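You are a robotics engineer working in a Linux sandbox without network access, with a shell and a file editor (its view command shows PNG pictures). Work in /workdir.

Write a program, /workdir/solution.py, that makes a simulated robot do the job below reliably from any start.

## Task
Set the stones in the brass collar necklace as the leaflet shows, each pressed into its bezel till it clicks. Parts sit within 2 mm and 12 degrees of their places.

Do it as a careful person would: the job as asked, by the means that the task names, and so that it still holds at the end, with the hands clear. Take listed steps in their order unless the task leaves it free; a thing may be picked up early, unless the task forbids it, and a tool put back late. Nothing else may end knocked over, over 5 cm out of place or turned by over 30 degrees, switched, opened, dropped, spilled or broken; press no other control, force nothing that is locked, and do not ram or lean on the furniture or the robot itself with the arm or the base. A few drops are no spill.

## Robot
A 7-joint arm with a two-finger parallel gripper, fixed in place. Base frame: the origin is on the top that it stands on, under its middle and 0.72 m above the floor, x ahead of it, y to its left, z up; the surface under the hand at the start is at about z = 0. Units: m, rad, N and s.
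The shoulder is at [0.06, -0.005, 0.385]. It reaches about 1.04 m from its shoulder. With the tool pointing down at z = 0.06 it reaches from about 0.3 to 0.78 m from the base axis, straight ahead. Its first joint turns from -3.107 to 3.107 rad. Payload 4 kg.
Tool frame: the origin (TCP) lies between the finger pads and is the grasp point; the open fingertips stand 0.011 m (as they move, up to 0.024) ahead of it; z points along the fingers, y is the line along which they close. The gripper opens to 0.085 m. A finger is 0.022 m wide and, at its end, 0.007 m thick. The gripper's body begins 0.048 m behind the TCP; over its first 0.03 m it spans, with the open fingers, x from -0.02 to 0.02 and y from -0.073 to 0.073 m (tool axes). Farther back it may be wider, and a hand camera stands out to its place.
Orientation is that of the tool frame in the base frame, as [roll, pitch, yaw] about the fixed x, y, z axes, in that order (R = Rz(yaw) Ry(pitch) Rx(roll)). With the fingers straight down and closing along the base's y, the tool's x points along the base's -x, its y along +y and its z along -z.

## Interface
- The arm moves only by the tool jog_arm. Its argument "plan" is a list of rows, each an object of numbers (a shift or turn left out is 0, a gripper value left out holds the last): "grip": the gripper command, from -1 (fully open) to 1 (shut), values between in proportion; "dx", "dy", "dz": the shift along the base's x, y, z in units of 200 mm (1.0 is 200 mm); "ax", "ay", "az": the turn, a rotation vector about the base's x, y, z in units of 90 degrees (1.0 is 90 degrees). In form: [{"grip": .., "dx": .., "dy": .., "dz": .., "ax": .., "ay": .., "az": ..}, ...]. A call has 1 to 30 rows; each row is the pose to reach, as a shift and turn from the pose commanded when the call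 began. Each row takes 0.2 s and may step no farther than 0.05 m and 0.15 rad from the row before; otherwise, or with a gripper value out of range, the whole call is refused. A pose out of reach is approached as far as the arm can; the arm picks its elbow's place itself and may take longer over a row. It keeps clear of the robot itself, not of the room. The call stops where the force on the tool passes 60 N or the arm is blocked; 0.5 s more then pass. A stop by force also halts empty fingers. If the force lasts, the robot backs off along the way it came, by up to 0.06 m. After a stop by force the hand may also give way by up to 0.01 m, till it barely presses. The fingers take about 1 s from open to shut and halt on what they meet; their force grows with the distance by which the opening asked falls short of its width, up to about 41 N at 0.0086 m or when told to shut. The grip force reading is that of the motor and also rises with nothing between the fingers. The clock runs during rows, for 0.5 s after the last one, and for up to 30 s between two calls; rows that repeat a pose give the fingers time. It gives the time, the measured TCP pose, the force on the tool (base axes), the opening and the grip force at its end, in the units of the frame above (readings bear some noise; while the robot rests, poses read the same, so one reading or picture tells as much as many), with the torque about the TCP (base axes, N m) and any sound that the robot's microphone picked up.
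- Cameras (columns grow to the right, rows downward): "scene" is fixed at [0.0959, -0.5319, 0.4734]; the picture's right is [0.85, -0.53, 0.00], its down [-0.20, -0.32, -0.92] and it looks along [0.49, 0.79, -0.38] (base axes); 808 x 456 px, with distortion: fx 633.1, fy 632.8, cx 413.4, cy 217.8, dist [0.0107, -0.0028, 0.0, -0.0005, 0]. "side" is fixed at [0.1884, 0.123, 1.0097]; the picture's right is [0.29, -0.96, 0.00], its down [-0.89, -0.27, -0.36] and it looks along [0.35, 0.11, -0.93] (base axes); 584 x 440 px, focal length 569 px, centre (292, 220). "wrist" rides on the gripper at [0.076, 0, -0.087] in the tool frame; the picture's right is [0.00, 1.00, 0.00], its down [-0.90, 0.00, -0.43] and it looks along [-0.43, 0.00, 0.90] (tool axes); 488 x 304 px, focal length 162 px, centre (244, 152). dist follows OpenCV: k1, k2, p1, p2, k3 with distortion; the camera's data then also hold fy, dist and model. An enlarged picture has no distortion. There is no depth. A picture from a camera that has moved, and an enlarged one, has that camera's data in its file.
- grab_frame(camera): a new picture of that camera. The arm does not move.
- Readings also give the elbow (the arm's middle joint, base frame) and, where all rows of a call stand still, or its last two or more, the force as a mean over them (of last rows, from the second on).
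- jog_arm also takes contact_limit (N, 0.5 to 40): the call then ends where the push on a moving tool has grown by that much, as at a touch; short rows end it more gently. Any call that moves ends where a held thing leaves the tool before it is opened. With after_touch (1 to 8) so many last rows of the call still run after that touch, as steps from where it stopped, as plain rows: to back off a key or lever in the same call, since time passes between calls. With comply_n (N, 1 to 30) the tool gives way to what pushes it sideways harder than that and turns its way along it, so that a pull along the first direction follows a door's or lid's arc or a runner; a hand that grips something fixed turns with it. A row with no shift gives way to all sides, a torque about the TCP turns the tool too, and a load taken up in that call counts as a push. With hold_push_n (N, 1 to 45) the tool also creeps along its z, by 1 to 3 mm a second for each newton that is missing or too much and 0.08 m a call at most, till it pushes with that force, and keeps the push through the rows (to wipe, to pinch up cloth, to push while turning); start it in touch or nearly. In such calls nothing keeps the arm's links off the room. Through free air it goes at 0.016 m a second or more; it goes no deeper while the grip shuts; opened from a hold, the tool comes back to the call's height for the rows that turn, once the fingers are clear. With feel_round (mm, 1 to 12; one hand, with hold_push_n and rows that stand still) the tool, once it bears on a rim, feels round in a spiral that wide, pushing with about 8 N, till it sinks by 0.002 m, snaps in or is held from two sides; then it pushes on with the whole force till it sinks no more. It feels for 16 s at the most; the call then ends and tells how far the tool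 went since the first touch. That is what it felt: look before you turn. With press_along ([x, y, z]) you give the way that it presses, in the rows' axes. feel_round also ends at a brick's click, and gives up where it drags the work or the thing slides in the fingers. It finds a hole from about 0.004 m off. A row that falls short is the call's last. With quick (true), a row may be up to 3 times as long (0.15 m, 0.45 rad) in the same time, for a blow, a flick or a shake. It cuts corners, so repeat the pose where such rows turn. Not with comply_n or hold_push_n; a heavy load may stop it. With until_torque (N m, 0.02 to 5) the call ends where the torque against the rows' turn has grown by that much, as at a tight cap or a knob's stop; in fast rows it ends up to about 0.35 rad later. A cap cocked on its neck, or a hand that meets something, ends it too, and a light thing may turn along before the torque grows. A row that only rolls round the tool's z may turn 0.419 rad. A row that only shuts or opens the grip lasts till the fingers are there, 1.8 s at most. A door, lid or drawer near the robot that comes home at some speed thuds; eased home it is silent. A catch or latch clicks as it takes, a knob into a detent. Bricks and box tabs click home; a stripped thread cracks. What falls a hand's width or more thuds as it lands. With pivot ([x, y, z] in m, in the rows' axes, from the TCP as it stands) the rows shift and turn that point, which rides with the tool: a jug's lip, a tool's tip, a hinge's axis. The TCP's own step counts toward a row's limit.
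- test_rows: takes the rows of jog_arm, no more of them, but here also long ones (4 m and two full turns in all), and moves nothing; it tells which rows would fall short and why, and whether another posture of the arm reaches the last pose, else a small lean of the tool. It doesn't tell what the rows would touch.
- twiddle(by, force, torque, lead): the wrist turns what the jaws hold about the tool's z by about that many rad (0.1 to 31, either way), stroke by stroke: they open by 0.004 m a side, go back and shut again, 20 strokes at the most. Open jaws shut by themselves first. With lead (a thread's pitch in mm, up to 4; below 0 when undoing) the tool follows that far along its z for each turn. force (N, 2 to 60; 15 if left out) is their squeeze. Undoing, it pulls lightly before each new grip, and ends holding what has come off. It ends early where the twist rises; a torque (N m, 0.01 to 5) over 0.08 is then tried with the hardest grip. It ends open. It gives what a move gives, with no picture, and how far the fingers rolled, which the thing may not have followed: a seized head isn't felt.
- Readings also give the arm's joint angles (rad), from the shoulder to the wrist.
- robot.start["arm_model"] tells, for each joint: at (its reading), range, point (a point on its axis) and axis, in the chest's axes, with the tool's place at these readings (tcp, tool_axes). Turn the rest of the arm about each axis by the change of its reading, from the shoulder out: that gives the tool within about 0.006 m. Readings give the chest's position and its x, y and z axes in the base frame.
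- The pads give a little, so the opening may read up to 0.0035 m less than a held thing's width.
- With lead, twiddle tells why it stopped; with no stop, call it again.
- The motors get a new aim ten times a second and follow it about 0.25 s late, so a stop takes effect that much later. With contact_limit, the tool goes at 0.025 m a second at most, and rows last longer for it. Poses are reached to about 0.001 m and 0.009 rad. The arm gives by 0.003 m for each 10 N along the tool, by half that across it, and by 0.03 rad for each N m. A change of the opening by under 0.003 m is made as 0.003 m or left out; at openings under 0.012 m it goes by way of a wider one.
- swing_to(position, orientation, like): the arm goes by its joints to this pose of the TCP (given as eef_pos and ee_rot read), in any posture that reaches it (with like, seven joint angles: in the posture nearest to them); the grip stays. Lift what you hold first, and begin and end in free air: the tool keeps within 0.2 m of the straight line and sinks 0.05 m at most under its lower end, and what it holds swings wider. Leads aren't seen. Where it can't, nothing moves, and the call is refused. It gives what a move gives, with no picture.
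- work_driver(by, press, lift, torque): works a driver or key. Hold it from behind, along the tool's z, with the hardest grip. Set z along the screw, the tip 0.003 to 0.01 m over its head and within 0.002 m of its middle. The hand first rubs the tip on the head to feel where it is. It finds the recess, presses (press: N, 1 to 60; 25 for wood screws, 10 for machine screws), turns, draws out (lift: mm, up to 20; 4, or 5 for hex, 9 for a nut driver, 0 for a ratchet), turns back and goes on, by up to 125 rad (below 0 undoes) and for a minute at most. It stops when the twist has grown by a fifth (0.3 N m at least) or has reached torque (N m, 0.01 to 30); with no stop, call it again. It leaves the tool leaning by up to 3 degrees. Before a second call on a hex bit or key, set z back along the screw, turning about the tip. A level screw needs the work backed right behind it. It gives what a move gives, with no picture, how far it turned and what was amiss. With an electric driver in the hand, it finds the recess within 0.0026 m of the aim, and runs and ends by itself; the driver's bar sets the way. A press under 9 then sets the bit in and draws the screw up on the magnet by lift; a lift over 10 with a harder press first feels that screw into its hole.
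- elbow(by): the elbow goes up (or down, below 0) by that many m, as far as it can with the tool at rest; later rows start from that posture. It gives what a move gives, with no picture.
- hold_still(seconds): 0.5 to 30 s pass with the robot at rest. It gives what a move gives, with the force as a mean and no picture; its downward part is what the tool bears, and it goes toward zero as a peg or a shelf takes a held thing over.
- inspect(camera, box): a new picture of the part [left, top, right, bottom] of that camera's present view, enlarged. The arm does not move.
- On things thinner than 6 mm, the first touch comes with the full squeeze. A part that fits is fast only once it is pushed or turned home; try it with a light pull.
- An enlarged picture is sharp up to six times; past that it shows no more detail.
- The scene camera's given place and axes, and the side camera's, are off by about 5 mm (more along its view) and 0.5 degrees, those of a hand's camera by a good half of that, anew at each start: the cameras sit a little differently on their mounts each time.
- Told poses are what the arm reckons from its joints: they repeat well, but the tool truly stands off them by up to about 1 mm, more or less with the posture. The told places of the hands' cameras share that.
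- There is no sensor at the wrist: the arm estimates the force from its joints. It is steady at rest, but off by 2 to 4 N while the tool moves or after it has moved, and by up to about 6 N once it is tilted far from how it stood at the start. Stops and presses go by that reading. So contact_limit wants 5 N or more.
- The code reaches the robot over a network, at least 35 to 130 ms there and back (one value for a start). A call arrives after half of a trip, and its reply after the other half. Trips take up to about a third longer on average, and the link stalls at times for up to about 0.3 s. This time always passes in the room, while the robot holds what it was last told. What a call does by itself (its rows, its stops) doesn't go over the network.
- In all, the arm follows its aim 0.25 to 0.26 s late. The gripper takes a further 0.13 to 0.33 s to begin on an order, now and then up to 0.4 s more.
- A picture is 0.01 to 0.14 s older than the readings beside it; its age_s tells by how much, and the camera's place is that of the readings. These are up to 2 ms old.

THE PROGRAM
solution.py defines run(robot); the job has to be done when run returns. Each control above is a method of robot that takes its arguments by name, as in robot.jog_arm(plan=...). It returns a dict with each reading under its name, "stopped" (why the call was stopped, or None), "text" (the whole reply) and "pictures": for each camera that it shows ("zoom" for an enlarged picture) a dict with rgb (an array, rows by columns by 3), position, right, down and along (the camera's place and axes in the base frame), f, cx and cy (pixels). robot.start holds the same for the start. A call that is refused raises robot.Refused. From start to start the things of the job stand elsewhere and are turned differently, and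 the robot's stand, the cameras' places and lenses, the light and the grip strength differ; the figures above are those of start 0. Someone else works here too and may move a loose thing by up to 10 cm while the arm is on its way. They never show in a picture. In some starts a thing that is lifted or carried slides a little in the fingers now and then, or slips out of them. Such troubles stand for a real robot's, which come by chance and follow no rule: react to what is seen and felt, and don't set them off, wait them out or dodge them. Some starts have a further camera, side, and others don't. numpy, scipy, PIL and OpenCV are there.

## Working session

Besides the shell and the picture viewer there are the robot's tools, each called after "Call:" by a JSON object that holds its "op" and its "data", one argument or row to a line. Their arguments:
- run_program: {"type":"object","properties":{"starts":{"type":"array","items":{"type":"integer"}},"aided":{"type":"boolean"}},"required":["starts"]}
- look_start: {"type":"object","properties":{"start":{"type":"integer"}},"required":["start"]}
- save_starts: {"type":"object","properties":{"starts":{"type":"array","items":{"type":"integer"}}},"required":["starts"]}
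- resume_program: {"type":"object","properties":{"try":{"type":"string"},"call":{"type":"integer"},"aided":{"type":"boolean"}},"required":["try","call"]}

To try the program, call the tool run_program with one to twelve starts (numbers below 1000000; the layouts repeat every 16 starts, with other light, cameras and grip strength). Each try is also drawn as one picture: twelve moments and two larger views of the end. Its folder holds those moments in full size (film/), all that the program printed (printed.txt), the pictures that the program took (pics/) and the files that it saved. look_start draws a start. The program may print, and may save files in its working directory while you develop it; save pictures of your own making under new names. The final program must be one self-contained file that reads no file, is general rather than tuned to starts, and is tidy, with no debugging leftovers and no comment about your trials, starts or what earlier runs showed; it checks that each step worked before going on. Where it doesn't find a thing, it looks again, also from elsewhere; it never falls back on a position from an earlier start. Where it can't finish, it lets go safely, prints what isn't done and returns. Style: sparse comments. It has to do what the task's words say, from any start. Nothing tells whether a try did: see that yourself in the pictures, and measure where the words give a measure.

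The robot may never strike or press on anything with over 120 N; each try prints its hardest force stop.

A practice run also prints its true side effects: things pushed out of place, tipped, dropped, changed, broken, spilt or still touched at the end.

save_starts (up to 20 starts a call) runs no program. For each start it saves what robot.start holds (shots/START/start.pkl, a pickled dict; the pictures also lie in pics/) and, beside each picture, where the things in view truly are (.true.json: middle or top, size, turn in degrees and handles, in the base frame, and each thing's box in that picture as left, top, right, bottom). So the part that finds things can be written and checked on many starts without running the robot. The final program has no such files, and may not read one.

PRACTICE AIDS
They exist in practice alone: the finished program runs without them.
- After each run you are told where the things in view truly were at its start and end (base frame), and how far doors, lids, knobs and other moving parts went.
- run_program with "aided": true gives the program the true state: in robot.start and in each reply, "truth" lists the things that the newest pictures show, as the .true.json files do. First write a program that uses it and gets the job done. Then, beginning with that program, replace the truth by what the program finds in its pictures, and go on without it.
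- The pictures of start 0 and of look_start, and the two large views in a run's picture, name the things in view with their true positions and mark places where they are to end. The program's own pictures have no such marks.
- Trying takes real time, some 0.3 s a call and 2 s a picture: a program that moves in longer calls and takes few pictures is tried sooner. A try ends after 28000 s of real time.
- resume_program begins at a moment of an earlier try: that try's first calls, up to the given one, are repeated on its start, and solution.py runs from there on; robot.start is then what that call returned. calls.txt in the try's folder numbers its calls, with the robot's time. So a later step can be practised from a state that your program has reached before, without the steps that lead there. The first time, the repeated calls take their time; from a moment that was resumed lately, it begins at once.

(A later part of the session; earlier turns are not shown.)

View /workdir/runs/034_start1018/film.png

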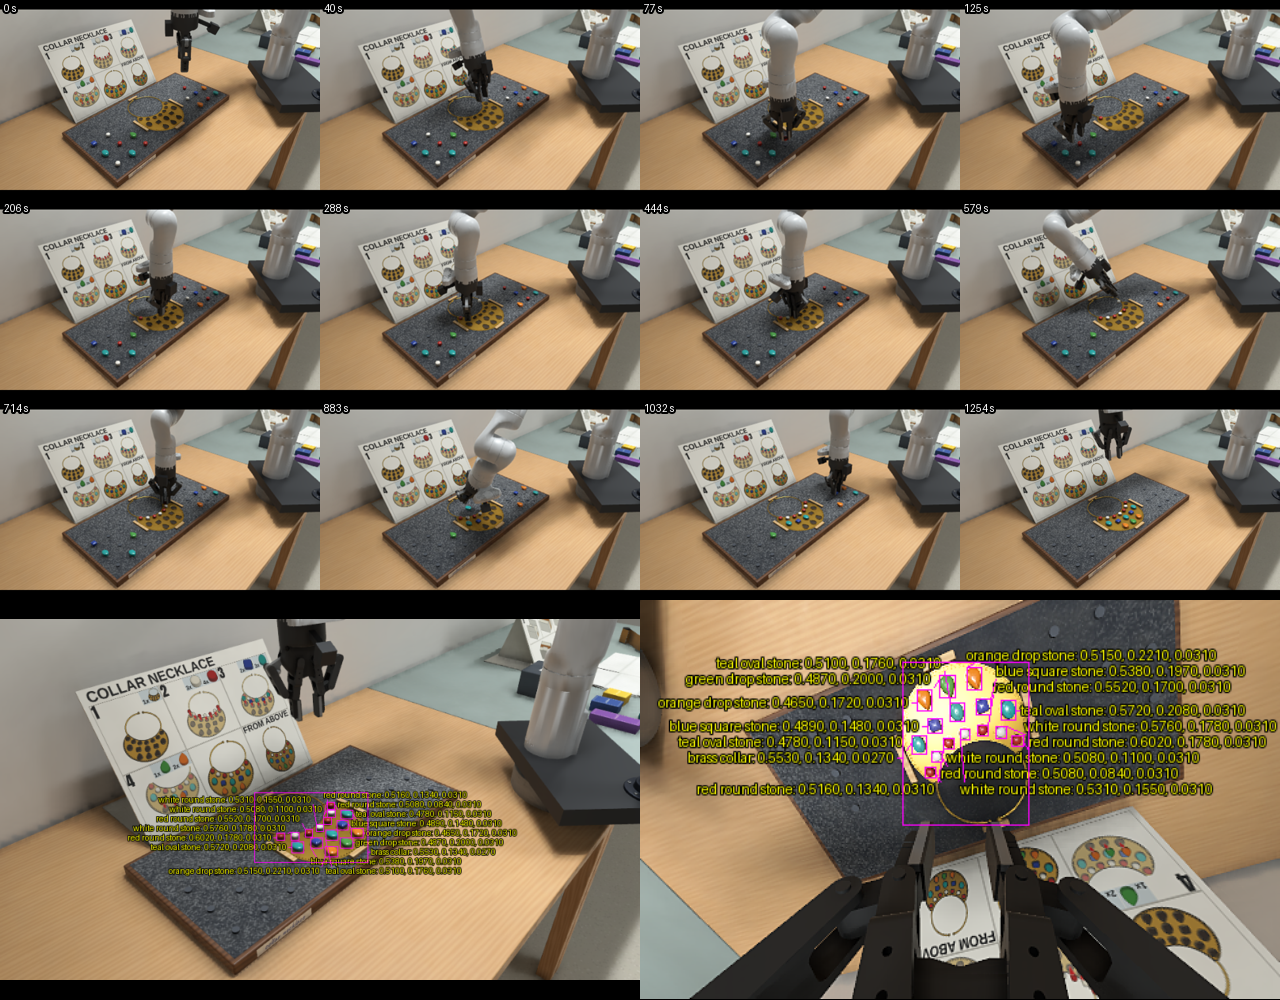

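Call:
{"op": "run_program", "data": {
  "starts": [1020,1021,1022,1023,2001,2003,2005,2006,2008,2010,2013,2014]
}}

```text
start 1020: the program ran to its end; ended at 876 s after 714 calls; force stops 0; side effects: none; picture: runs/035_start1020/film.png
truly, at the start (base frame, m): red round stone middle [0.51, 0.309, 0.034], turned -135.0 degrees; white round stone middle [0.347, 0.061, 0.034], turned -135.0 degrees; red round stone middle [0.266, 0.065, 0.034], turned -135.0 degrees; white round stone middle [0.634, 0.263, 0.034], turned -135.0 degrees; red round stone middle [0.591, 0.305, 0.034], turned -135.0 degrees; white round stone middle [0.588, 0.387, 0.034], turned -135.0 degrees; red round stone middle [0.351, -0.02, 0.034], turned -135.0 degrees; teal oval stone middle [0.227, 0.026, 0.034], turned -135.0 degrees; blue square stone middle [0.308, 0.023, 0.034], turned -135.0 degrees; teal oval stone middle [0.549, 0.348, 0.034], turned -135.0 degrees; blue square stone middle [0.673, 0.302, 0.034], turned -135.0 degrees; teal oval stone middle [0.63, 0.344, 0.034], turned -135.0 degrees; orange drop stone middle [0.305, 0.104, 0.034], turned -135.0 degrees; green drop stone middle [0.552, 0.266, 0.034], turned -135.0 degrees; orange drop stone middle [0.269, -0.016, 0.034], turned -135.0 degrees; collar necklace leaflet middle [0.663, -0.064, 0.133], turned -136.0 degrees
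truly, at the end (base frame, m): red round stone middle [0.531, 0.178, 0.031], turned -104.0 degrees; white round stone middle [0.46, 0.154, 0.031], turned -44.0 degrees; red round stone middle [0.437, 0.084, 0.031], turned -61.0 degrees; white round stone middle [0.505, 0.178, 0.031], turned -120.0 degrees; red round stone middle [0.481, 0.17, 0.031], turned -135.0 degrees; white round stone middle [0.437, 0.109, 0.031], turned -149.0 degrees; red round stone middle [0.445, 0.134, 0.031], turned -134.0 degrees; teal oval stone middle [0.408, 0.114, 0.031], turned -135.0 degrees; blue square stone middle [0.418, 0.147, 0.031], turned -135.0 degrees; teal oval stone middle [0.5, 0.207, 0.031], turned -134.0 degrees; blue square stone middle [0.467, 0.196, 0.031], turned -134.0 degrees; teal oval stone middle [0.439, 0.176, 0.031], turned -135.0 degrees; orange drop stone middle [0.443, 0.221, 0.031], turned -135.0 degrees; green drop stone middle [0.415, 0.199, 0.031], turned -135.0 degrees; orange drop stone middle [0.394, 0.171, 0.031], turned -135.0 degrees; brass collar middle [0.481, 0.133, 0.027], turned -135.0 degrees
15 of 15 stones clicked home.

start 1021: the program ran to its end; ended at 890 s after 735 calls; force stops 0; side effects: none; picture: runs/035_start1021/film.png
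truly, at the start (base frame, m): red round stone middle [0.581, 0.309, 0.034], turned -135.0 degrees; white round stone middle [0.418, 0.062, 0.034], turned -135.0 degrees; red round stone middle [0.337, 0.065, 0.034], turned -135.0 degrees; white round stone middle [0.704, 0.263, 0.034], turned -135.0 degrees; red round stone middle [0.662, 0.305, 0.034], turned -135.0 degrees; white round stone middle [0.658, 0.387, 0.034], turned -135.0 degrees; red round stone middle [0.421, -0.02, 0.034], turned -135.0 degrees; teal oval stone middle [0.298, 0.026, 0.034], turned -135.0 degrees; blue square stone middle [0.379, 0.023, 0.034], turned -135.0 degrees; teal oval stone middle [0.619, 0.348, 0.034], turned -135.0 degrees; blue square stone middle [0.743, 0.302, 0.034], turned -135.0 degrees; teal oval stone middle [0.701, 0.344, 0.034], turned -135.0 degrees; orange drop stone middle [0.375, 0.104, 0.034], turned -135.0 degrees; green drop stone middle [0.623, 0.267, 0.034], turned -135.0 degrees; orange drop stone middle [0.34, -0.016, 0.034], turned -135.0 degrees; collar necklace leaflet middle [0.765, -0.039, 0.133], turned -135.0 degrees
truly, at the end (base frame, m): red round stone middle [0.601, 0.178, 0.031], turned -104.0 degrees; white round stone middle [0.53, 0.156, 0.031], turned -76.0 degrees; red round stone middle [0.507, 0.085, 0.031], turned -179.0 degrees; white round stone middle [0.576, 0.178, 0.031], turned -121.0 degrees; red round stone middle [0.551, 0.17, 0.031], turned -137.0 degrees; white round stone middle [0.507, 0.111, 0.031], turned -135.0 degrees; red round stone middle [0.515, 0.135, 0.031], turned -106.0 degrees; teal oval stone middle [0.477, 0.116, 0.031], turned -135.0 degrees; blue square stone middle [0.488, 0.149, 0.031],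 turned -136.0 degrees; teal oval stone middle [0.571, 0.208, 0.031], turned -136.0 degrees; blue square stone middle [0.538, 0.197, 0.031], turned 134.0 degrees; teal oval stone middle [0.509, 0.177, 0.031], turned -136.0 degrees; orange drop stone middle [0.514, 0.222, 0.031], turned -135.0 degrees; green drop stone middle [0.486, 0.201, 0.031], turned -136.0 degrees; orange drop stone middle [0.464, 0.173, 0.031], turned -136.0 degrees; brass collar middle [0.551, 0.134, 0.027], turned -136.0 degrees
The orange stone is not in the fingers any more; looking for it.
15 of 15 stones clicked home.

start 1022: the program ran to its end; ended at 865 s after 745 calls; force stops 0; side effects: none; picture: runs/035_start1022/film.png
truly, at the start (base frame, m): red round stone middle [0.545, 0.344, 0.034], turned -135.0 degrees; white round stone middle [0.383, 0.097, 0.034], turned -135.0 degrees; red round stone middle [0.301, 0.1, 0.034], turned -135.0 degrees; white round stone middle [0.669, 0.298, 0.034], turned -135.0 degrees; red round stone middle [0.627, 0.341, 0.034], turned -135.0 degrees; white round stone middle [0.623, 0.422, 0.034], turned -135.0 degrees; red round stone middle [0.386, 0.015, 0.034], turned -135.0 degrees; teal oval stone middle [0.262, 0.061, 0.034], turned -135.0 degrees; blue square stone middle [0.344, 0.058, 0.034], turned -135.0 degrees; teal oval stone middle [0.584, 0.383, 0.034], turned -135.0 degrees; blue square stone middle [0.708, 0.337, 0.034], turned -135.0 degrees; teal oval stone middle [0.665, 0.38, 0.034], turned -135.0 degrees; orange drop stone middle [0.34, 0.139, 0.034], turned -135.0 degrees; green drop stone middle [0.588, 0.302, 0.034], turned -135.0 degrees; orange drop stone middle [0.305, 0.019,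 0.034], turned -135.0 degrees; brass collar middle [0.516, 0.169, 0.027], turned -135.0 degrees
truly, at the end (base frame, m): red round stone middle [0.566, 0.213, 0.031], turned -103.0 degrees; white round stone middle [0.495, 0.191, 0.031], turned -89.0 degrees; red round stone middle [0.472, 0.12, 0.031], turned -107.0 degrees; white round stone middle [0.54, 0.214, 0.031], turned -120.0 degrees; red round stone middle [0.516, 0.206, 0.031], turned -119.0 degrees; white round stone middle [0.472, 0.146, 0.031], turned -135.0 degrees; red round stone middle [0.48, 0.17, 0.031], turned -60.0 degrees; teal oval stone middle [0.442, 0.151, 0.031], turned -136.0 degrees; blue square stone middle [0.453, 0.184, 0.031], turned -135.0 degrees; teal oval stone middle [0.536, 0.243, 0.031], turned -136.0 degrees; blue square stone middle [0.502, 0.233, 0.031], turned -135.0 degrees; teal oval stone middle [0.474, 0.212, 0.031], turned -136.0 degrees; orange drop stone middle [0.478, 0.257, 0.031], turned -135.0 degrees; green drop stone middle [0.45, 0.236, 0.031], turned -135.0 degrees; orange drop stone middle [0.429, 0.208, 0.031], turned -136.0 degrees; brass collar middle [0.516, 0.169, 0.027], turned -135.0 degrees
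15 of 15 stones clicked home.

start 1023: the program ran to its end; ended at 875 s after 714 calls; force stops 0; side effects: none; picture: runs/035_start1023/film.png
truly, at the start (base frame, m): red round stone middle [0.545, 0.344, 0.034], turned -135.0 degrees; white round stone middle [0.383, 0.097, 0.034], turned -135.0 degrees; red round stone middle [0.301, 0.1, 0.034], turned -135.0 degrees; white round stone middle [0.669, 0.298, 0.034], turned -135.0 degrees; red round stone middle [0.627, 0.341, 0.034], turned -135.0 degrees; white round stone middle [0.623, 0.422, 0.034], turned -135.0 degrees; red round stone middle [0.386, 0.015, 0.034], turned -135.0 degrees; teal oval stone middle [0.262, 0.061, 0.034], turned -135.0 degrees; blue square stone middle [0.344, 0.058, 0.034], turned -135.0 degrees; teal oval stone middle [0.584, 0.383, 0.034], turned -135.0 degrees; blue square stone middle [0.708, 0.337, 0.034], turned -135.0 degrees; teal oval stone middle [0.665, 0.38, 0.034], turned -135.0 degrees; orange drop stone middle [0.34, 0.139, 0.034], turned -135.0 degrees; green drop stone middle [0.588, 0.302, 0.034], turned -135.0 degrees; orange drop stone middle [0.305, 0.019, 0.034], turned -135.0 degrees; brass collar middle [0.516, 0.169, 0.027], turned -135.0 degrees
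truly, at the end (base frame, m): red round stone middle [0.566, 0.212, 0.031], turned -104.0 degrees; white round stone middle [0.495, 0.19, 0.031], turned -90.0 degrees; red round stone middle [0.471, 0.12, 0.031], turned -106.0 degrees; white round stone middle [0.54, 0.213, 0.031], turned -120.0 degrees; red round stone middle [0.516, 0.205, 0.031], turned -119.0 degrees; white round stone middle [0.472, 0.145, 0.031], turned -135.0 degrees; red round stone middle [0.48, 0.17, 0.031], turned -61.0 degrees; teal oval stone middle [0.442, 0.15, 0.031], turned -136.0 degrees; blue square stone middle [0.453, 0.183, 0.031], turned -135.0 degrees; teal oval stone middle [0.536, 0.242, 0.031], turned -136.0 degrees; blue square stone middle [0.503, 0.232, 0.031], turned -136.0 degrees; teal oval stone middle [0.474, 0.212, 0.031], turned -136.0 degrees; orange drop stone middle [0.479, 0.257, 0.031], turned -135.0 degrees; green drop stone middle [0.451, 0.235, 0.031], turned -135.0 degrees; orange drop stone middle [0.429, 0.208, 0.031], turned -135.0 degrees; brass collar middle [0.516, 0.169, 0.027], turned -136.0 degrees
15 of 15 stones clicked home.

start 2001: the program ran to its end; ended at 1084 s after 902 calls; force stops 0; side effects: none; picture: runs/035_start2001/film.png
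truly, at the start (base frame, m): red round stone middle [0.545, 0.274, 0.034], turned -135.0 degrees; white round stone middle [0.383, 0.026, 0.034], turned -135.0 degrees; red round stone middle [0.301, 0.03, 0.034], turned -135.0 degrees; white round stone middle [0.669, 0.228, 0.034], turned -135.0 degrees; red round stone middle [0.627, 0.27, 0.034], turned -135.0 degrees; white round stone middle [0.623, 0.351, 0.034], turned -135.0 degrees; red round stone middle [0.386, -0.055, 0.034], turned -135.0 degrees; teal oval stone middle [0.262, -0.009, 0.034], turned -135.0 degrees; blue square stone middle [0.344, -0.013, 0.034], turned -135.0 degrees; teal oval stone middle [0.584, 0.312, 0.034], turned -135.0 degrees; blue square stone middle [0.708, 0.266, 0.034], turned -135.0 degrees; teal oval stone middle [0.665, 0.309, 0.034], turned -135.0 degrees; orange drop stone middle [0.34, 0.069, 0.034], turned -135.0 degrees; green drop stone middle [0.588, 0.231, 0.034], turned -135.0 degrees; orange drop stone middle [0.305, -0.052, 0.034], turned -135.0 degrees; brass collar middle [0.516, 0.098, 0.027], turned -135.0 degrees
truly, at the end (base frame, m): red round stone middle [0.565, 0.142, 0.031], turned -163.0 degrees; white round stone middle [0.495, 0.12, 0.031], turned -76.0 degrees; red round stone middle [0.471, 0.049, 0.031], turned -113.0 degrees; white round stone middle [0.54, 0.143, 0.031], turned -75.0 degrees; red round stone middle [0.515, 0.135, 0.031], turned -137.0 degrees; white round stone middle [0.471, 0.075, 0.031], turned -174.0 degrees; red round stone middle [0.479, 0.099, 0.031], turned -103.0 degrees; teal oval stone middle [0.442, 0.08, 0.031], turned -134.0 degrees; blue square stone middle [0.453, 0.113, 0.031], turned -45.0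 degrees; teal oval stone middle [0.535, 0.172, 0.031], turned -135.0 degrees; blue square stone middle [0.502, 0.162, 0.031], turned 135.0 degrees; teal oval stone middle [0.473, 0.141, 0.031], turned -135.0 degrees; orange drop stone middle [0.478, 0.186, 0.031], turned -136.0 degrees; green drop stone middle [0.45, 0.165, 0.031], turned -135.0 degrees; orange drop stone middle [0.428, 0.137, 0.031], turned -135.0 degrees; brass collar middle [0.516, 0.098, 0.027], turned -135.0 degrees
15 of 15 stones clicked home.

start 2003: the program ran to its end; ended at 774 s after 645 calls; force stops 0; side effects: none; picture: runs/035_start2003/film.png
truly, at the start (base frame, m): red round stone middle [0.142, 0.529, 0.034], turned -90.0 degrees; white round stone middle [0.202, 0.239, 0.034], turned -90.0 degrees; red round stone middle [0.142, 0.184, 0.034], turned -90.0 degrees; white round stone middle [0.262, 0.584, 0.034], turned -90.0 degrees; red round stone middle [0.202, 0.584, 0.034], turned -90.0 degrees; white round stone middle [0.142, 0.639, 0.034], turned -90.0 degrees; red round stone middle [0.262, 0.184, 0.034], turned -90.0 degrees; teal oval stone middle [0.142, 0.129, 0.034], turned -90.0 degrees; blue square stone middle [0.202, 0.184, 0.034], turned -90.0 degrees; teal oval stone middle [0.142, 0.584, 0.034], turned -90.0 degrees; blue square stone middle [0.262, 0.639, 0.034], turned -90.0 degrees; teal oval stone middle [0.202, 0.639, 0.034], turned -90.0 degrees; orange drop stone middle [0.142, 0.239, 0.034], turned -90.0 degrees; green drop stone middle [0.202, 0.529, 0.034], turned -90.0 degrees; orange drop stone middle [0.202, 0.129, 0.034], turned -90.0 degrees; brass collar middle [0.245, 0.384, 0.027], turned -90.0 degrees
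truly, at the end (base frame, m): red round stone middle [0.249, 0.451, 0.031], turned -60.0 degrees; white round stone middle [0.215, 0.384, 0.031], turned -152.0 degrees; red round stone middle [0.249, 0.318, 0.031], turned 180.0 degrees; white round stone middle [0.231, 0.432, 0.031], turned -75.0 degrees; red round stone middle [0.219, 0.41, 0.031], turned -91.0 degrees; white round stone middle [0.231, 0.336, 0.031], turned -105.0 degrees; red round stone middle [0.219, 0.359, 0.031], turned -105.0 degrees; teal oval stone middle [0.206, 0.319, 0.031], turned 90.0 degrees; blue square stone middle [0.191, 0.35, 0.031], turned -90.0 degrees; teal oval stone middle [0.207, 0.45, 0.031], turned -90.0 degrees; blue square stone middle [0.191, 0.419, 0.031], turned -90.0 degrees; teal oval stone middle [0.185, 0.384, 0.031], turned -91.0 degrees; orange drop stone middle [0.157, 0.42, 0.031], turned -90.0 degrees; green drop stone middle [0.152, 0.385, 0.031], turned -90.0 degrees; orange drop stone middle [0.156, 0.35, 0.031], turned -90.0 degrees; brass collar middle [0.245, 0.384, 0.027], turned -90.0 degrees
15 of 15 stones clicked home.

start 2005: the program ran to its end; ended at 1093 s after 889 calls; force stops 0; side effects: none; picture: runs/035_start2005/film.png
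truly, at the start (base frame, m): red round stone middle [0.474, 0.344, 0.034], turned -135.0 degrees; white round stone middle [0.312, 0.097, 0.034], turned -135.0 degrees; red round stone middle [0.231, 0.1, 0.034], turned -135.0 degrees; white round stone middle [0.598, 0.298, 0.034], turned -135.0 degrees; red round stone middle [0.556, 0.341, 0.034], turned -135.0 degrees; white round stone middle [0.552, 0.422, 0.034], turned -135.0 degrees; red round stone middle [0.315, 0.016, 0.034], turned -135.0 degrees; teal oval stone middle [0.192, 0.062, 0.034], turned -135.0 degrees; blue square stone middle [0.273, 0.058, 0.034], turned -135.0 degrees; teal oval stone middle [0.513, 0.383, 0.034], turned -135.0 degrees; blue square stone middle [0.637, 0.337, 0.034], turned -135.0 degrees; teal oval stone middle [0.595, 0.38, 0.034], turned -135.0 degrees; orange drop stone middle [0.269, 0.139, 0.034], turned -135.0 degrees; green drop stone middle [0.517, 0.302, 0.034], turned -135.0 degrees; orange drop stone middle [0.234, 0.019, 0.034], turned -135.0 degrees; brass collar middle [0.445, 0.169, 0.027], turned -135.0 degrees
truly, at the end (base frame, m): red round stone middle [0.495, 0.213, 0.031], turned -104.0 degrees; white round stone middle [0.424, 0.191, 0.031], turned -45.0 degrees; red round stone middle [0.401, 0.12, 0.031], turned -89.0 degrees; white round stone middle [0.47, 0.214, 0.031], turned -120.0 degrees; red round stone middle [0.445, 0.206, 0.031], turned -120.0 degrees; white round stone middle [0.401, 0.146, 0.031], turned -172.0 degrees; red round stone middle [0.409, 0.17, 0.031], turned -74.0 degrees; teal oval stone middle [0.371, 0.151, 0.031], turned -135.0 degrees; blue square stone middle [0.382, 0.184, 0.031], turned -47.0 degrees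; teal oval stone middle [0.465, 0.243, 0.031], turned -136.0 degrees; blue square stone middle [0.432, 0.233, 0.031], turned -136.0 degrees; teal oval stone middle [0.403, 0.212, 0.031], turned -137.0 degrees; orange drop stone middle [0.408, 0.258, 0.031], turned -137.0 degrees; green drop stone middle [0.38, 0.236, 0.031], turned -136.0 degrees; orange drop stone middle [0.358, 0.208, 0.031], turned -136.0 degrees; brass collar middle [0.445, 0.169, 0.027], turned -136.0 degrees
15 of 15 stones clicked home.

start 2006: the program ran to its end; ended at 1012 s after 815 calls; force stops 0; side effects: none; picture: runs/035_start2006/film.png
truly, at the start (base frame, m): red round stone middle [0.51, 0.238, 0.034], turned -135.0 degrees; white round stone middle [0.347, -0.009, 0.034], turned -135.0 degrees; red round stone middle [0.266, -0.006, 0.034], turned -135.0 degrees; white round stone middle [0.634, 0.192, 0.034], turned -135.0 degrees; red round stone middle [0.591, 0.235, 0.034], turned -135.0 degrees; white round stone middle [0.588, 0.316, 0.034], turned -135.0 degrees; red round stone middle [0.351, -0.091, 0.034], turned -135.0 degrees; teal oval stone middle [0.227, -0.045, 0.034], turned -135.0 degrees; blue square stone middle [0.308, -0.048, 0.034], turned -135.0 degrees; teal oval stone middle [0.549, 0.277, 0.034], turned -135.0 degrees; blue square stone middle [0.672, 0.231, 0.034], turned -135.0 degrees; teal oval stone middle [0.63, 0.274, 0.034], turned -135.0 degrees; orange drop stone middle [0.305, 0.033, 0.034], turned -135.0 degrees; green drop stone middle [0.552, 0.196, 0.034], turned -135.0 degrees; orange drop stone middle [0.269, -0.087, 0.034], turned -135.0 degrees; brass collar middle [0.48, 0.063, 0.027], turned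 -135.0 degrees
truly, at the end (base frame, m): red round stone middle [0.531, 0.108, 0.031], turned -163.0 degrees; white round stone middle [0.46, 0.085, 0.031], turned -30.0 degrees; red round stone middle [0.437, 0.014, 0.031], turned -88.0 degrees; white round stone middle [0.505, 0.108, 0.031], turned -75.0 degrees; red round stone middle [0.481, 0.1, 0.031], turned -136.0 degrees; white round stone middle [0.437, 0.04, 0.031], turned -164.0 degrees; red round stone middle [0.445, 0.064, 0.031], turned -118.0 degrees; teal oval stone middle [0.407, 0.044, 0.031], turned -135.0 degrees; blue square stone middle [0.418, 0.078, 0.031], turned -135.0 degrees; teal oval stone middle [0.5, 0.138, 0.031], turned -136.0 degrees; blue square stone middle [0.467, 0.127, 0.031], turned 45.0 degrees; teal oval stone middle [0.439, 0.106, 0.031], turned -136.0 degrees; orange drop stone middle [0.443, 0.151, 0.031], turned -135.0 degrees; green drop stone middle [0.415, 0.129, 0.031], turned -136.0 degrees; orange drop stone middle [0.394, 0.101, 0.031], turned -135.0 degrees; brass collar middle [0.481, 0.064, 0.027], turned -135.0 degrees
The blue stone is not in the fingers any more; looking for it.
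15 of 15 stones clicked home.

start 2008: the program ran to its end; ended at 901 s after 753 calls; force stops 0; side effects: none; picture: runs/035_start2008/film.png
truly, at the start (base frame, m): red round stone middle [0.142, 0.529, 0.034], turned -90.0 degrees; white round stone middle [0.202, 0.239, 0.034], turned -90.0 degrees; red round stone middle [0.142, 0.184, 0.034], turned -90.0 degrees; white round stone middle [0.262, 0.584, 0.034], turned -90.0 degrees; red round stone middle [0.202, 0.584, 0.034], turned -90.0 degrees; white round stone middle [0.142, 0.639, 0.034], turned -90.0 degrees; red round stone middle [0.262, 0.184, 0.034], turned -90.0 degrees; teal oval stone middle [0.142, 0.129, 0.034], turned -90.0 degrees; blue square stone middle [0.202, 0.184, 0.034], turned -90.0 degrees; teal oval stone middle [0.142, 0.584, 0.034], turned -90.0 degrees; blue square stone middle [0.262, 0.639, 0.034], turned -90.0 degrees; teal oval stone middle [0.202, 0.639, 0.034], turned -90.0 degrees; orange drop stone middle [0.142, 0.239, 0.034], turned -90.0 degrees; green drop stone middle [0.202, 0.529, 0.034], turned -90.0 degrees; orange drop stone middle [0.202, 0.129, 0.034], turned -90.0 degrees; collar necklace leaflet middle [0.518, 0.4, 0.133], turned -90.0 degrees
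truly, at the end (base frame, m): red round stone middle [0.249, 0.451, 0.031], turned -59.0 degrees; white round stone middle [0.215, 0.384, 0.031], turned 15.0 degrees; red round stone middle [0.249, 0.318, 0.031], turned -178.0 degrees; white round stone middle [0.231, 0.432, 0.031], turned -74.0 degrees; red round stone middle [0.219, 0.41, 0.031], turned -92.0 degrees; white round stone middle [0.23, 0.336, 0.031], turned -103.0 degrees; red round stone middle [0.219, 0.359, 0.031], turned -77.0 degrees; teal oval stone middle [0.206, 0.319, 0.031], turned -89.0 degrees; blue square stone middle [0.19, 0.35, 0.031], turned -90.0 degrees; teal oval stone middle [0.207, 0.45, 0.031], turned -92.0 degrees; blue square stone middle [0.191, 0.419, 0.031], turned -90.0 degrees; teal oval stone middle [0.185, 0.384, 0.031], turned -89.0 degrees; orange drop stone middle [0.156, 0.42, 0.031], turned -91.0 degrees; green drop stone middle [0.152, 0.384, 0.031], turned -90.0 degrees; orange drop stone middle [0.156, 0.349, 0.031], turned -90.0 degrees; brass collar middle [0.245, 0.384, 0.027], turned -90.0 degrees
15 of 15 stones clicked home.

start 2010: the program ran to its end; ended at 995 s after 784 calls; force stops 0; side effects: none; picture: runs/035_start2010/film.png
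truly, at the start (base frame, m): red round stone middle [0.581, 0.309, 0.034], turned -135.0 degrees; white round stone middle [0.418, 0.061, 0.034], turned -135.0 degrees; red round stone middle [0.337, 0.065, 0.034], turned -135.0 degrees; white round stone middle [0.704, 0.263, 0.034], turned -135.0 degrees; red round stone middle [0.662, 0.305, 0.034], turned -135.0 degrees; white round stone middle [0.658, 0.387, 0.034], turned -135.0 degrees; red round stone middle [0.421, -0.02, 0.034], turned -135.0 degrees; teal oval stone middle [0.298, 0.026, 0.034], turned -135.0 degrees; blue square stone middle [0.379, 0.023, 0.034], turned -135.0 degrees; teal oval stone middle [0.619, 0.348, 0.034], turned -135.0 degrees; blue square stone middle [0.743, 0.302, 0.034], turned -135.0 degrees; teal oval stone middle [0.701, 0.344, 0.034], turned -135.0 degrees; orange drop stone middle [0.375, 0.104, 0.034], turned -135.0 degrees; green drop stone middle [0.623, 0.266, 0.034], turned -135.0 degrees; orange drop stone middle [0.34, -0.016, 0.034], turned -135.0 degrees; brass collar middle [0.551, 0.133, 0.027], turned -135.0 degrees
truly, at the end (base frame, m): red round stone middle [0.602, 0.178, 0.031], turned -165.0 degrees; white round stone middle [0.531, 0.155, 0.031], turned -106.0 degrees; red round stone middle [0.551, 0.17, 0.031], turned -60.0 degrees; white round stone middle [0.576, 0.178, 0.031], turned -89.0 degrees; red round stone middle [0.508, 0.085, 0.031], turned 75.0 degrees; white round stone middle [0.508, 0.11, 0.031], turned -165.0 degrees; red round stone middle [0.516, 0.135, 0.031], turned -18.0 degrees; teal oval stone middle [0.478, 0.115, 0.031], turned -136.0 degrees; blue square stone middle [0.489, 0.148, 0.031], turned -135.0 degrees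; teal oval stone middle [0.571, 0.208, 0.031], turned -136.0 degrees; blue square stone middle [0.538, 0.197, 0.031], turned 135.0 degrees; teal oval stone middle [0.51, 0.177, 0.031], turned -135.0 degrees; orange drop stone middle [0.514, 0.222, 0.031], turned -135.0 degrees; green drop stone middle [0.486, 0.2, 0.031], turned -135.0 degrees; orange drop stone middle [0.464, 0.172, 0.031], turned -135.0 degrees; brass collar middle [0.552, 0.134, 0.027], turned -135.0 degrees
The red stone is not in the fingers any more; looking for it.
The red stone is not in the fingers any more; looking for it.
The red stone is not in the fingers any more; looking for it.
The red stone is not in the fingers any more; looking for it.
The green stone is not in the fingers any more; looking for it.
15 of 15 stones clicked home.

start 2013: the program ran to its end; ended at 710 s after 608 calls; force stops 0; side effects: none; picture: runs/035_start2013/film.png
truly, at the start (base frame, m): red round stone middle [0.581, 0.309, 0.034], turned -135.0 degrees; white round stone middle [0.418, 0.061, 0.034], turned -135.0 degrees; red round stone middle [0.337, 0.065, 0.034], turned -135.0 degrees; white round stone middle [0.704, 0.263, 0.034], turned -135.0 degrees; red round stone middle [0.662, 0.305, 0.034], turned -135.0 degrees; white round stone middle [0.658, 0.387, 0.034], turned -135.0 degrees; red round stone middle [0.421, -0.02, 0.034], turned -135.0 degrees; teal oval stone middle [0.298, 0.026, 0.034], turned -135.0 degrees; blue square stone middle [0.379, 0.023, 0.034], turned -135.0 degrees; teal oval stone middle [0.619, 0.348, 0.034], turned -135.0 degrees; blue square stone middle [0.743, 0.302, 0.034], turned -135.0 degrees; teal oval stone middle [0.701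, 0.344, 0.034], turned -135.0 degrees; orange drop stone middle [0.375, 0.104, 0.034], turned -135.0 degrees; green drop stone middle [0.623, 0.266, 0.034], turned -135.0 degrees; orange drop stone middle [0.34, -0.016, 0.034], turned -135.0 degrees; brass collar middle [0.551, 0.133, 0.027], turned -135.0 degrees
truly, at the end (base frame, m): red round stone middle [0.602, 0.178, 0.031], turned -105.0 degrees; white round stone middle [0.531, 0.155, 0.031], turned -75.0 degrees; red round stone middle [0.508, 0.084, 0.031], turned -179.0 degrees; white round stone middle [0.576, 0.178, 0.031], turned -120.0 degrees; red round stone middle [0.552, 0.17, 0.031], turned -136.0 degrees; white round stone middle [0.508, 0.11, 0.031], turned -135.0 degrees; red round stone middle [0.516, 0.134, 0.031], turned -105.0 degrees; teal oval stone middle [0.478, 0.115, 0.031], turned -136.0 degrees; blue square stone middle [0.489, 0.148, 0.031], turned -136.0 degrees; teal oval stone middle [0.572, 0.208, 0.031], turned -135.0 degrees; blue square stone middle [0.538, 0.197, 0.031], turned 135.0 degrees; teal oval stone middle [0.51, 0.176, 0.031], turned -135.0 degrees; orange drop stone middle [0.515, 0.221, 0.031], turned -135.0 degrees; green drop stone middle [0.487, 0.2, 0.031], turned -136.0 degrees; orange drop stone middle [0.465, 0.172, 0.031], turned -136.0 degrees; brass collar middle [0.552, 0.134, 0.027], turned -135.0 degrees
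15 of 15 stones clicked home.

start 2014: the program ran to its end; ended at 779 s after 656 calls; force stops 0; side effects: none; picture: runs/035_start2014/film.png
truly, at the start (base frame, m): red round stone middle [0.545, 0.344, 0.034], turned -135.0 degrees; white round stone middle [0.383, 0.097, 0.034], turned -135.0 degrees; red round stone middle [0.301, 0.1, 0.034], turned -135.0 degrees; white round stone middle [0.669, 0.298, 0.034], turned -135.0 degrees; red round stone middle [0.627, 0.341, 0.034], turned -135.0 degrees; white round stone middle [0.623, 0.422, 0.034], turned -135.0 degrees; red round stone middle [0.386, 0.015, 0.034], turned -135.0 degrees; teal oval stone middle [0.262, 0.061, 0.034], turned -135.0 degrees; blue square stone middle [0.344, 0.058, 0.034], turned -135.0 degrees; teal oval stone middle [0.584, 0.383, 0.034], turned -135.0 degrees; blue square stone middle [0.708, 0.337, 0.034], turned -135.0 degrees; teal oval stone middle [0.665, 0.38, 0.034], turned -135.0 degrees; orange drop stone middle [0.34, 0.139, 0.034], turned -135.0 degrees; green drop stone middle [0.588, 0.302, 0.034], turned -135.0 degrees; orange drop stone middle [0.305, 0.019, 0.034], turned -135.0 degrees
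truly, at the end (base frame, m): red round stone middle [0.566, 0.213, 0.031], turned -105.0 degrees; white round stone middle [0.495, 0.19, 0.031], turned -76.0 degrees; red round stone middle [0.472, 0.12, 0.031], turned -106.0 degrees; white round stone middle [0.541, 0.213, 0.031], turned -120.0 degrees; red round stone middle [0.516, 0.205, 0.031], turned -121.0 degrees; white round stone middle [0.472, 0.145, 0.031], turned -136.0 degrees; red round stone middle [0.48, 0.17, 0.031], turned -60.0 degrees; teal oval stone middle [0.443, 0.15, 0.031], turned -135.0 degrees; blue square stone middle [0.454, 0.183, 0.031], turned -135.0 degrees; teal oval stone middle [0.536, 0.243, 0.031], turned -135.0 degrees; blue square stone middle [0.503, 0.232, 0.031], turned -135.0 degrees; teal oval stone middle [0.474, 0.212, 0.031], turned -136.0 degrees; orange drop stone middle [0.479, 0.257, 0.031], turned -135.0 degrees; green drop stone middle [0.451, 0.235, 0.031], turned -135.0 degrees; orange drop stone middle [0.429, 0.207, 0.031], turned -135.0 degrees; brass collar middle [0.517, 0.169, 0.027], turned -135.0 degrees
15 of 15 stones clicked home.
```

```bash
cd /workdir && md5sum solution.py runs/034_start1008/solution.py runs/035_start2014/solution.py; grep -c "not in the fingers" runs/03[45]_start*/printed.txt | grep -v ":0"; grep -l "15 of 15" runs/03[45]_start*/printed.txt | wc -l; grep -l "Not done\|Stopped" runs/03[45]_start*/printed.txt | wc -l
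```

```text
b981262f1fa888e644d4d49f16ffe9de  solution.py
b981262f1fa888e644d4d49f16ffe9de  runs/034_start1008/solution.py
b981262f1fa888e644d4d49f16ffe9de  runs/035_start2014/solution.py
runs/034_start1011/printed.txt:1
runs/034_start1013/printed.txt:1
runs/034_start1014/printed.txt:2
runs/034_start1018/printed.txt:6
runs/035_start1021/printed.txt:1
runs/035_start2006/printed.txt:1
runs/035_start2010/printed.txt:5
24
0
```

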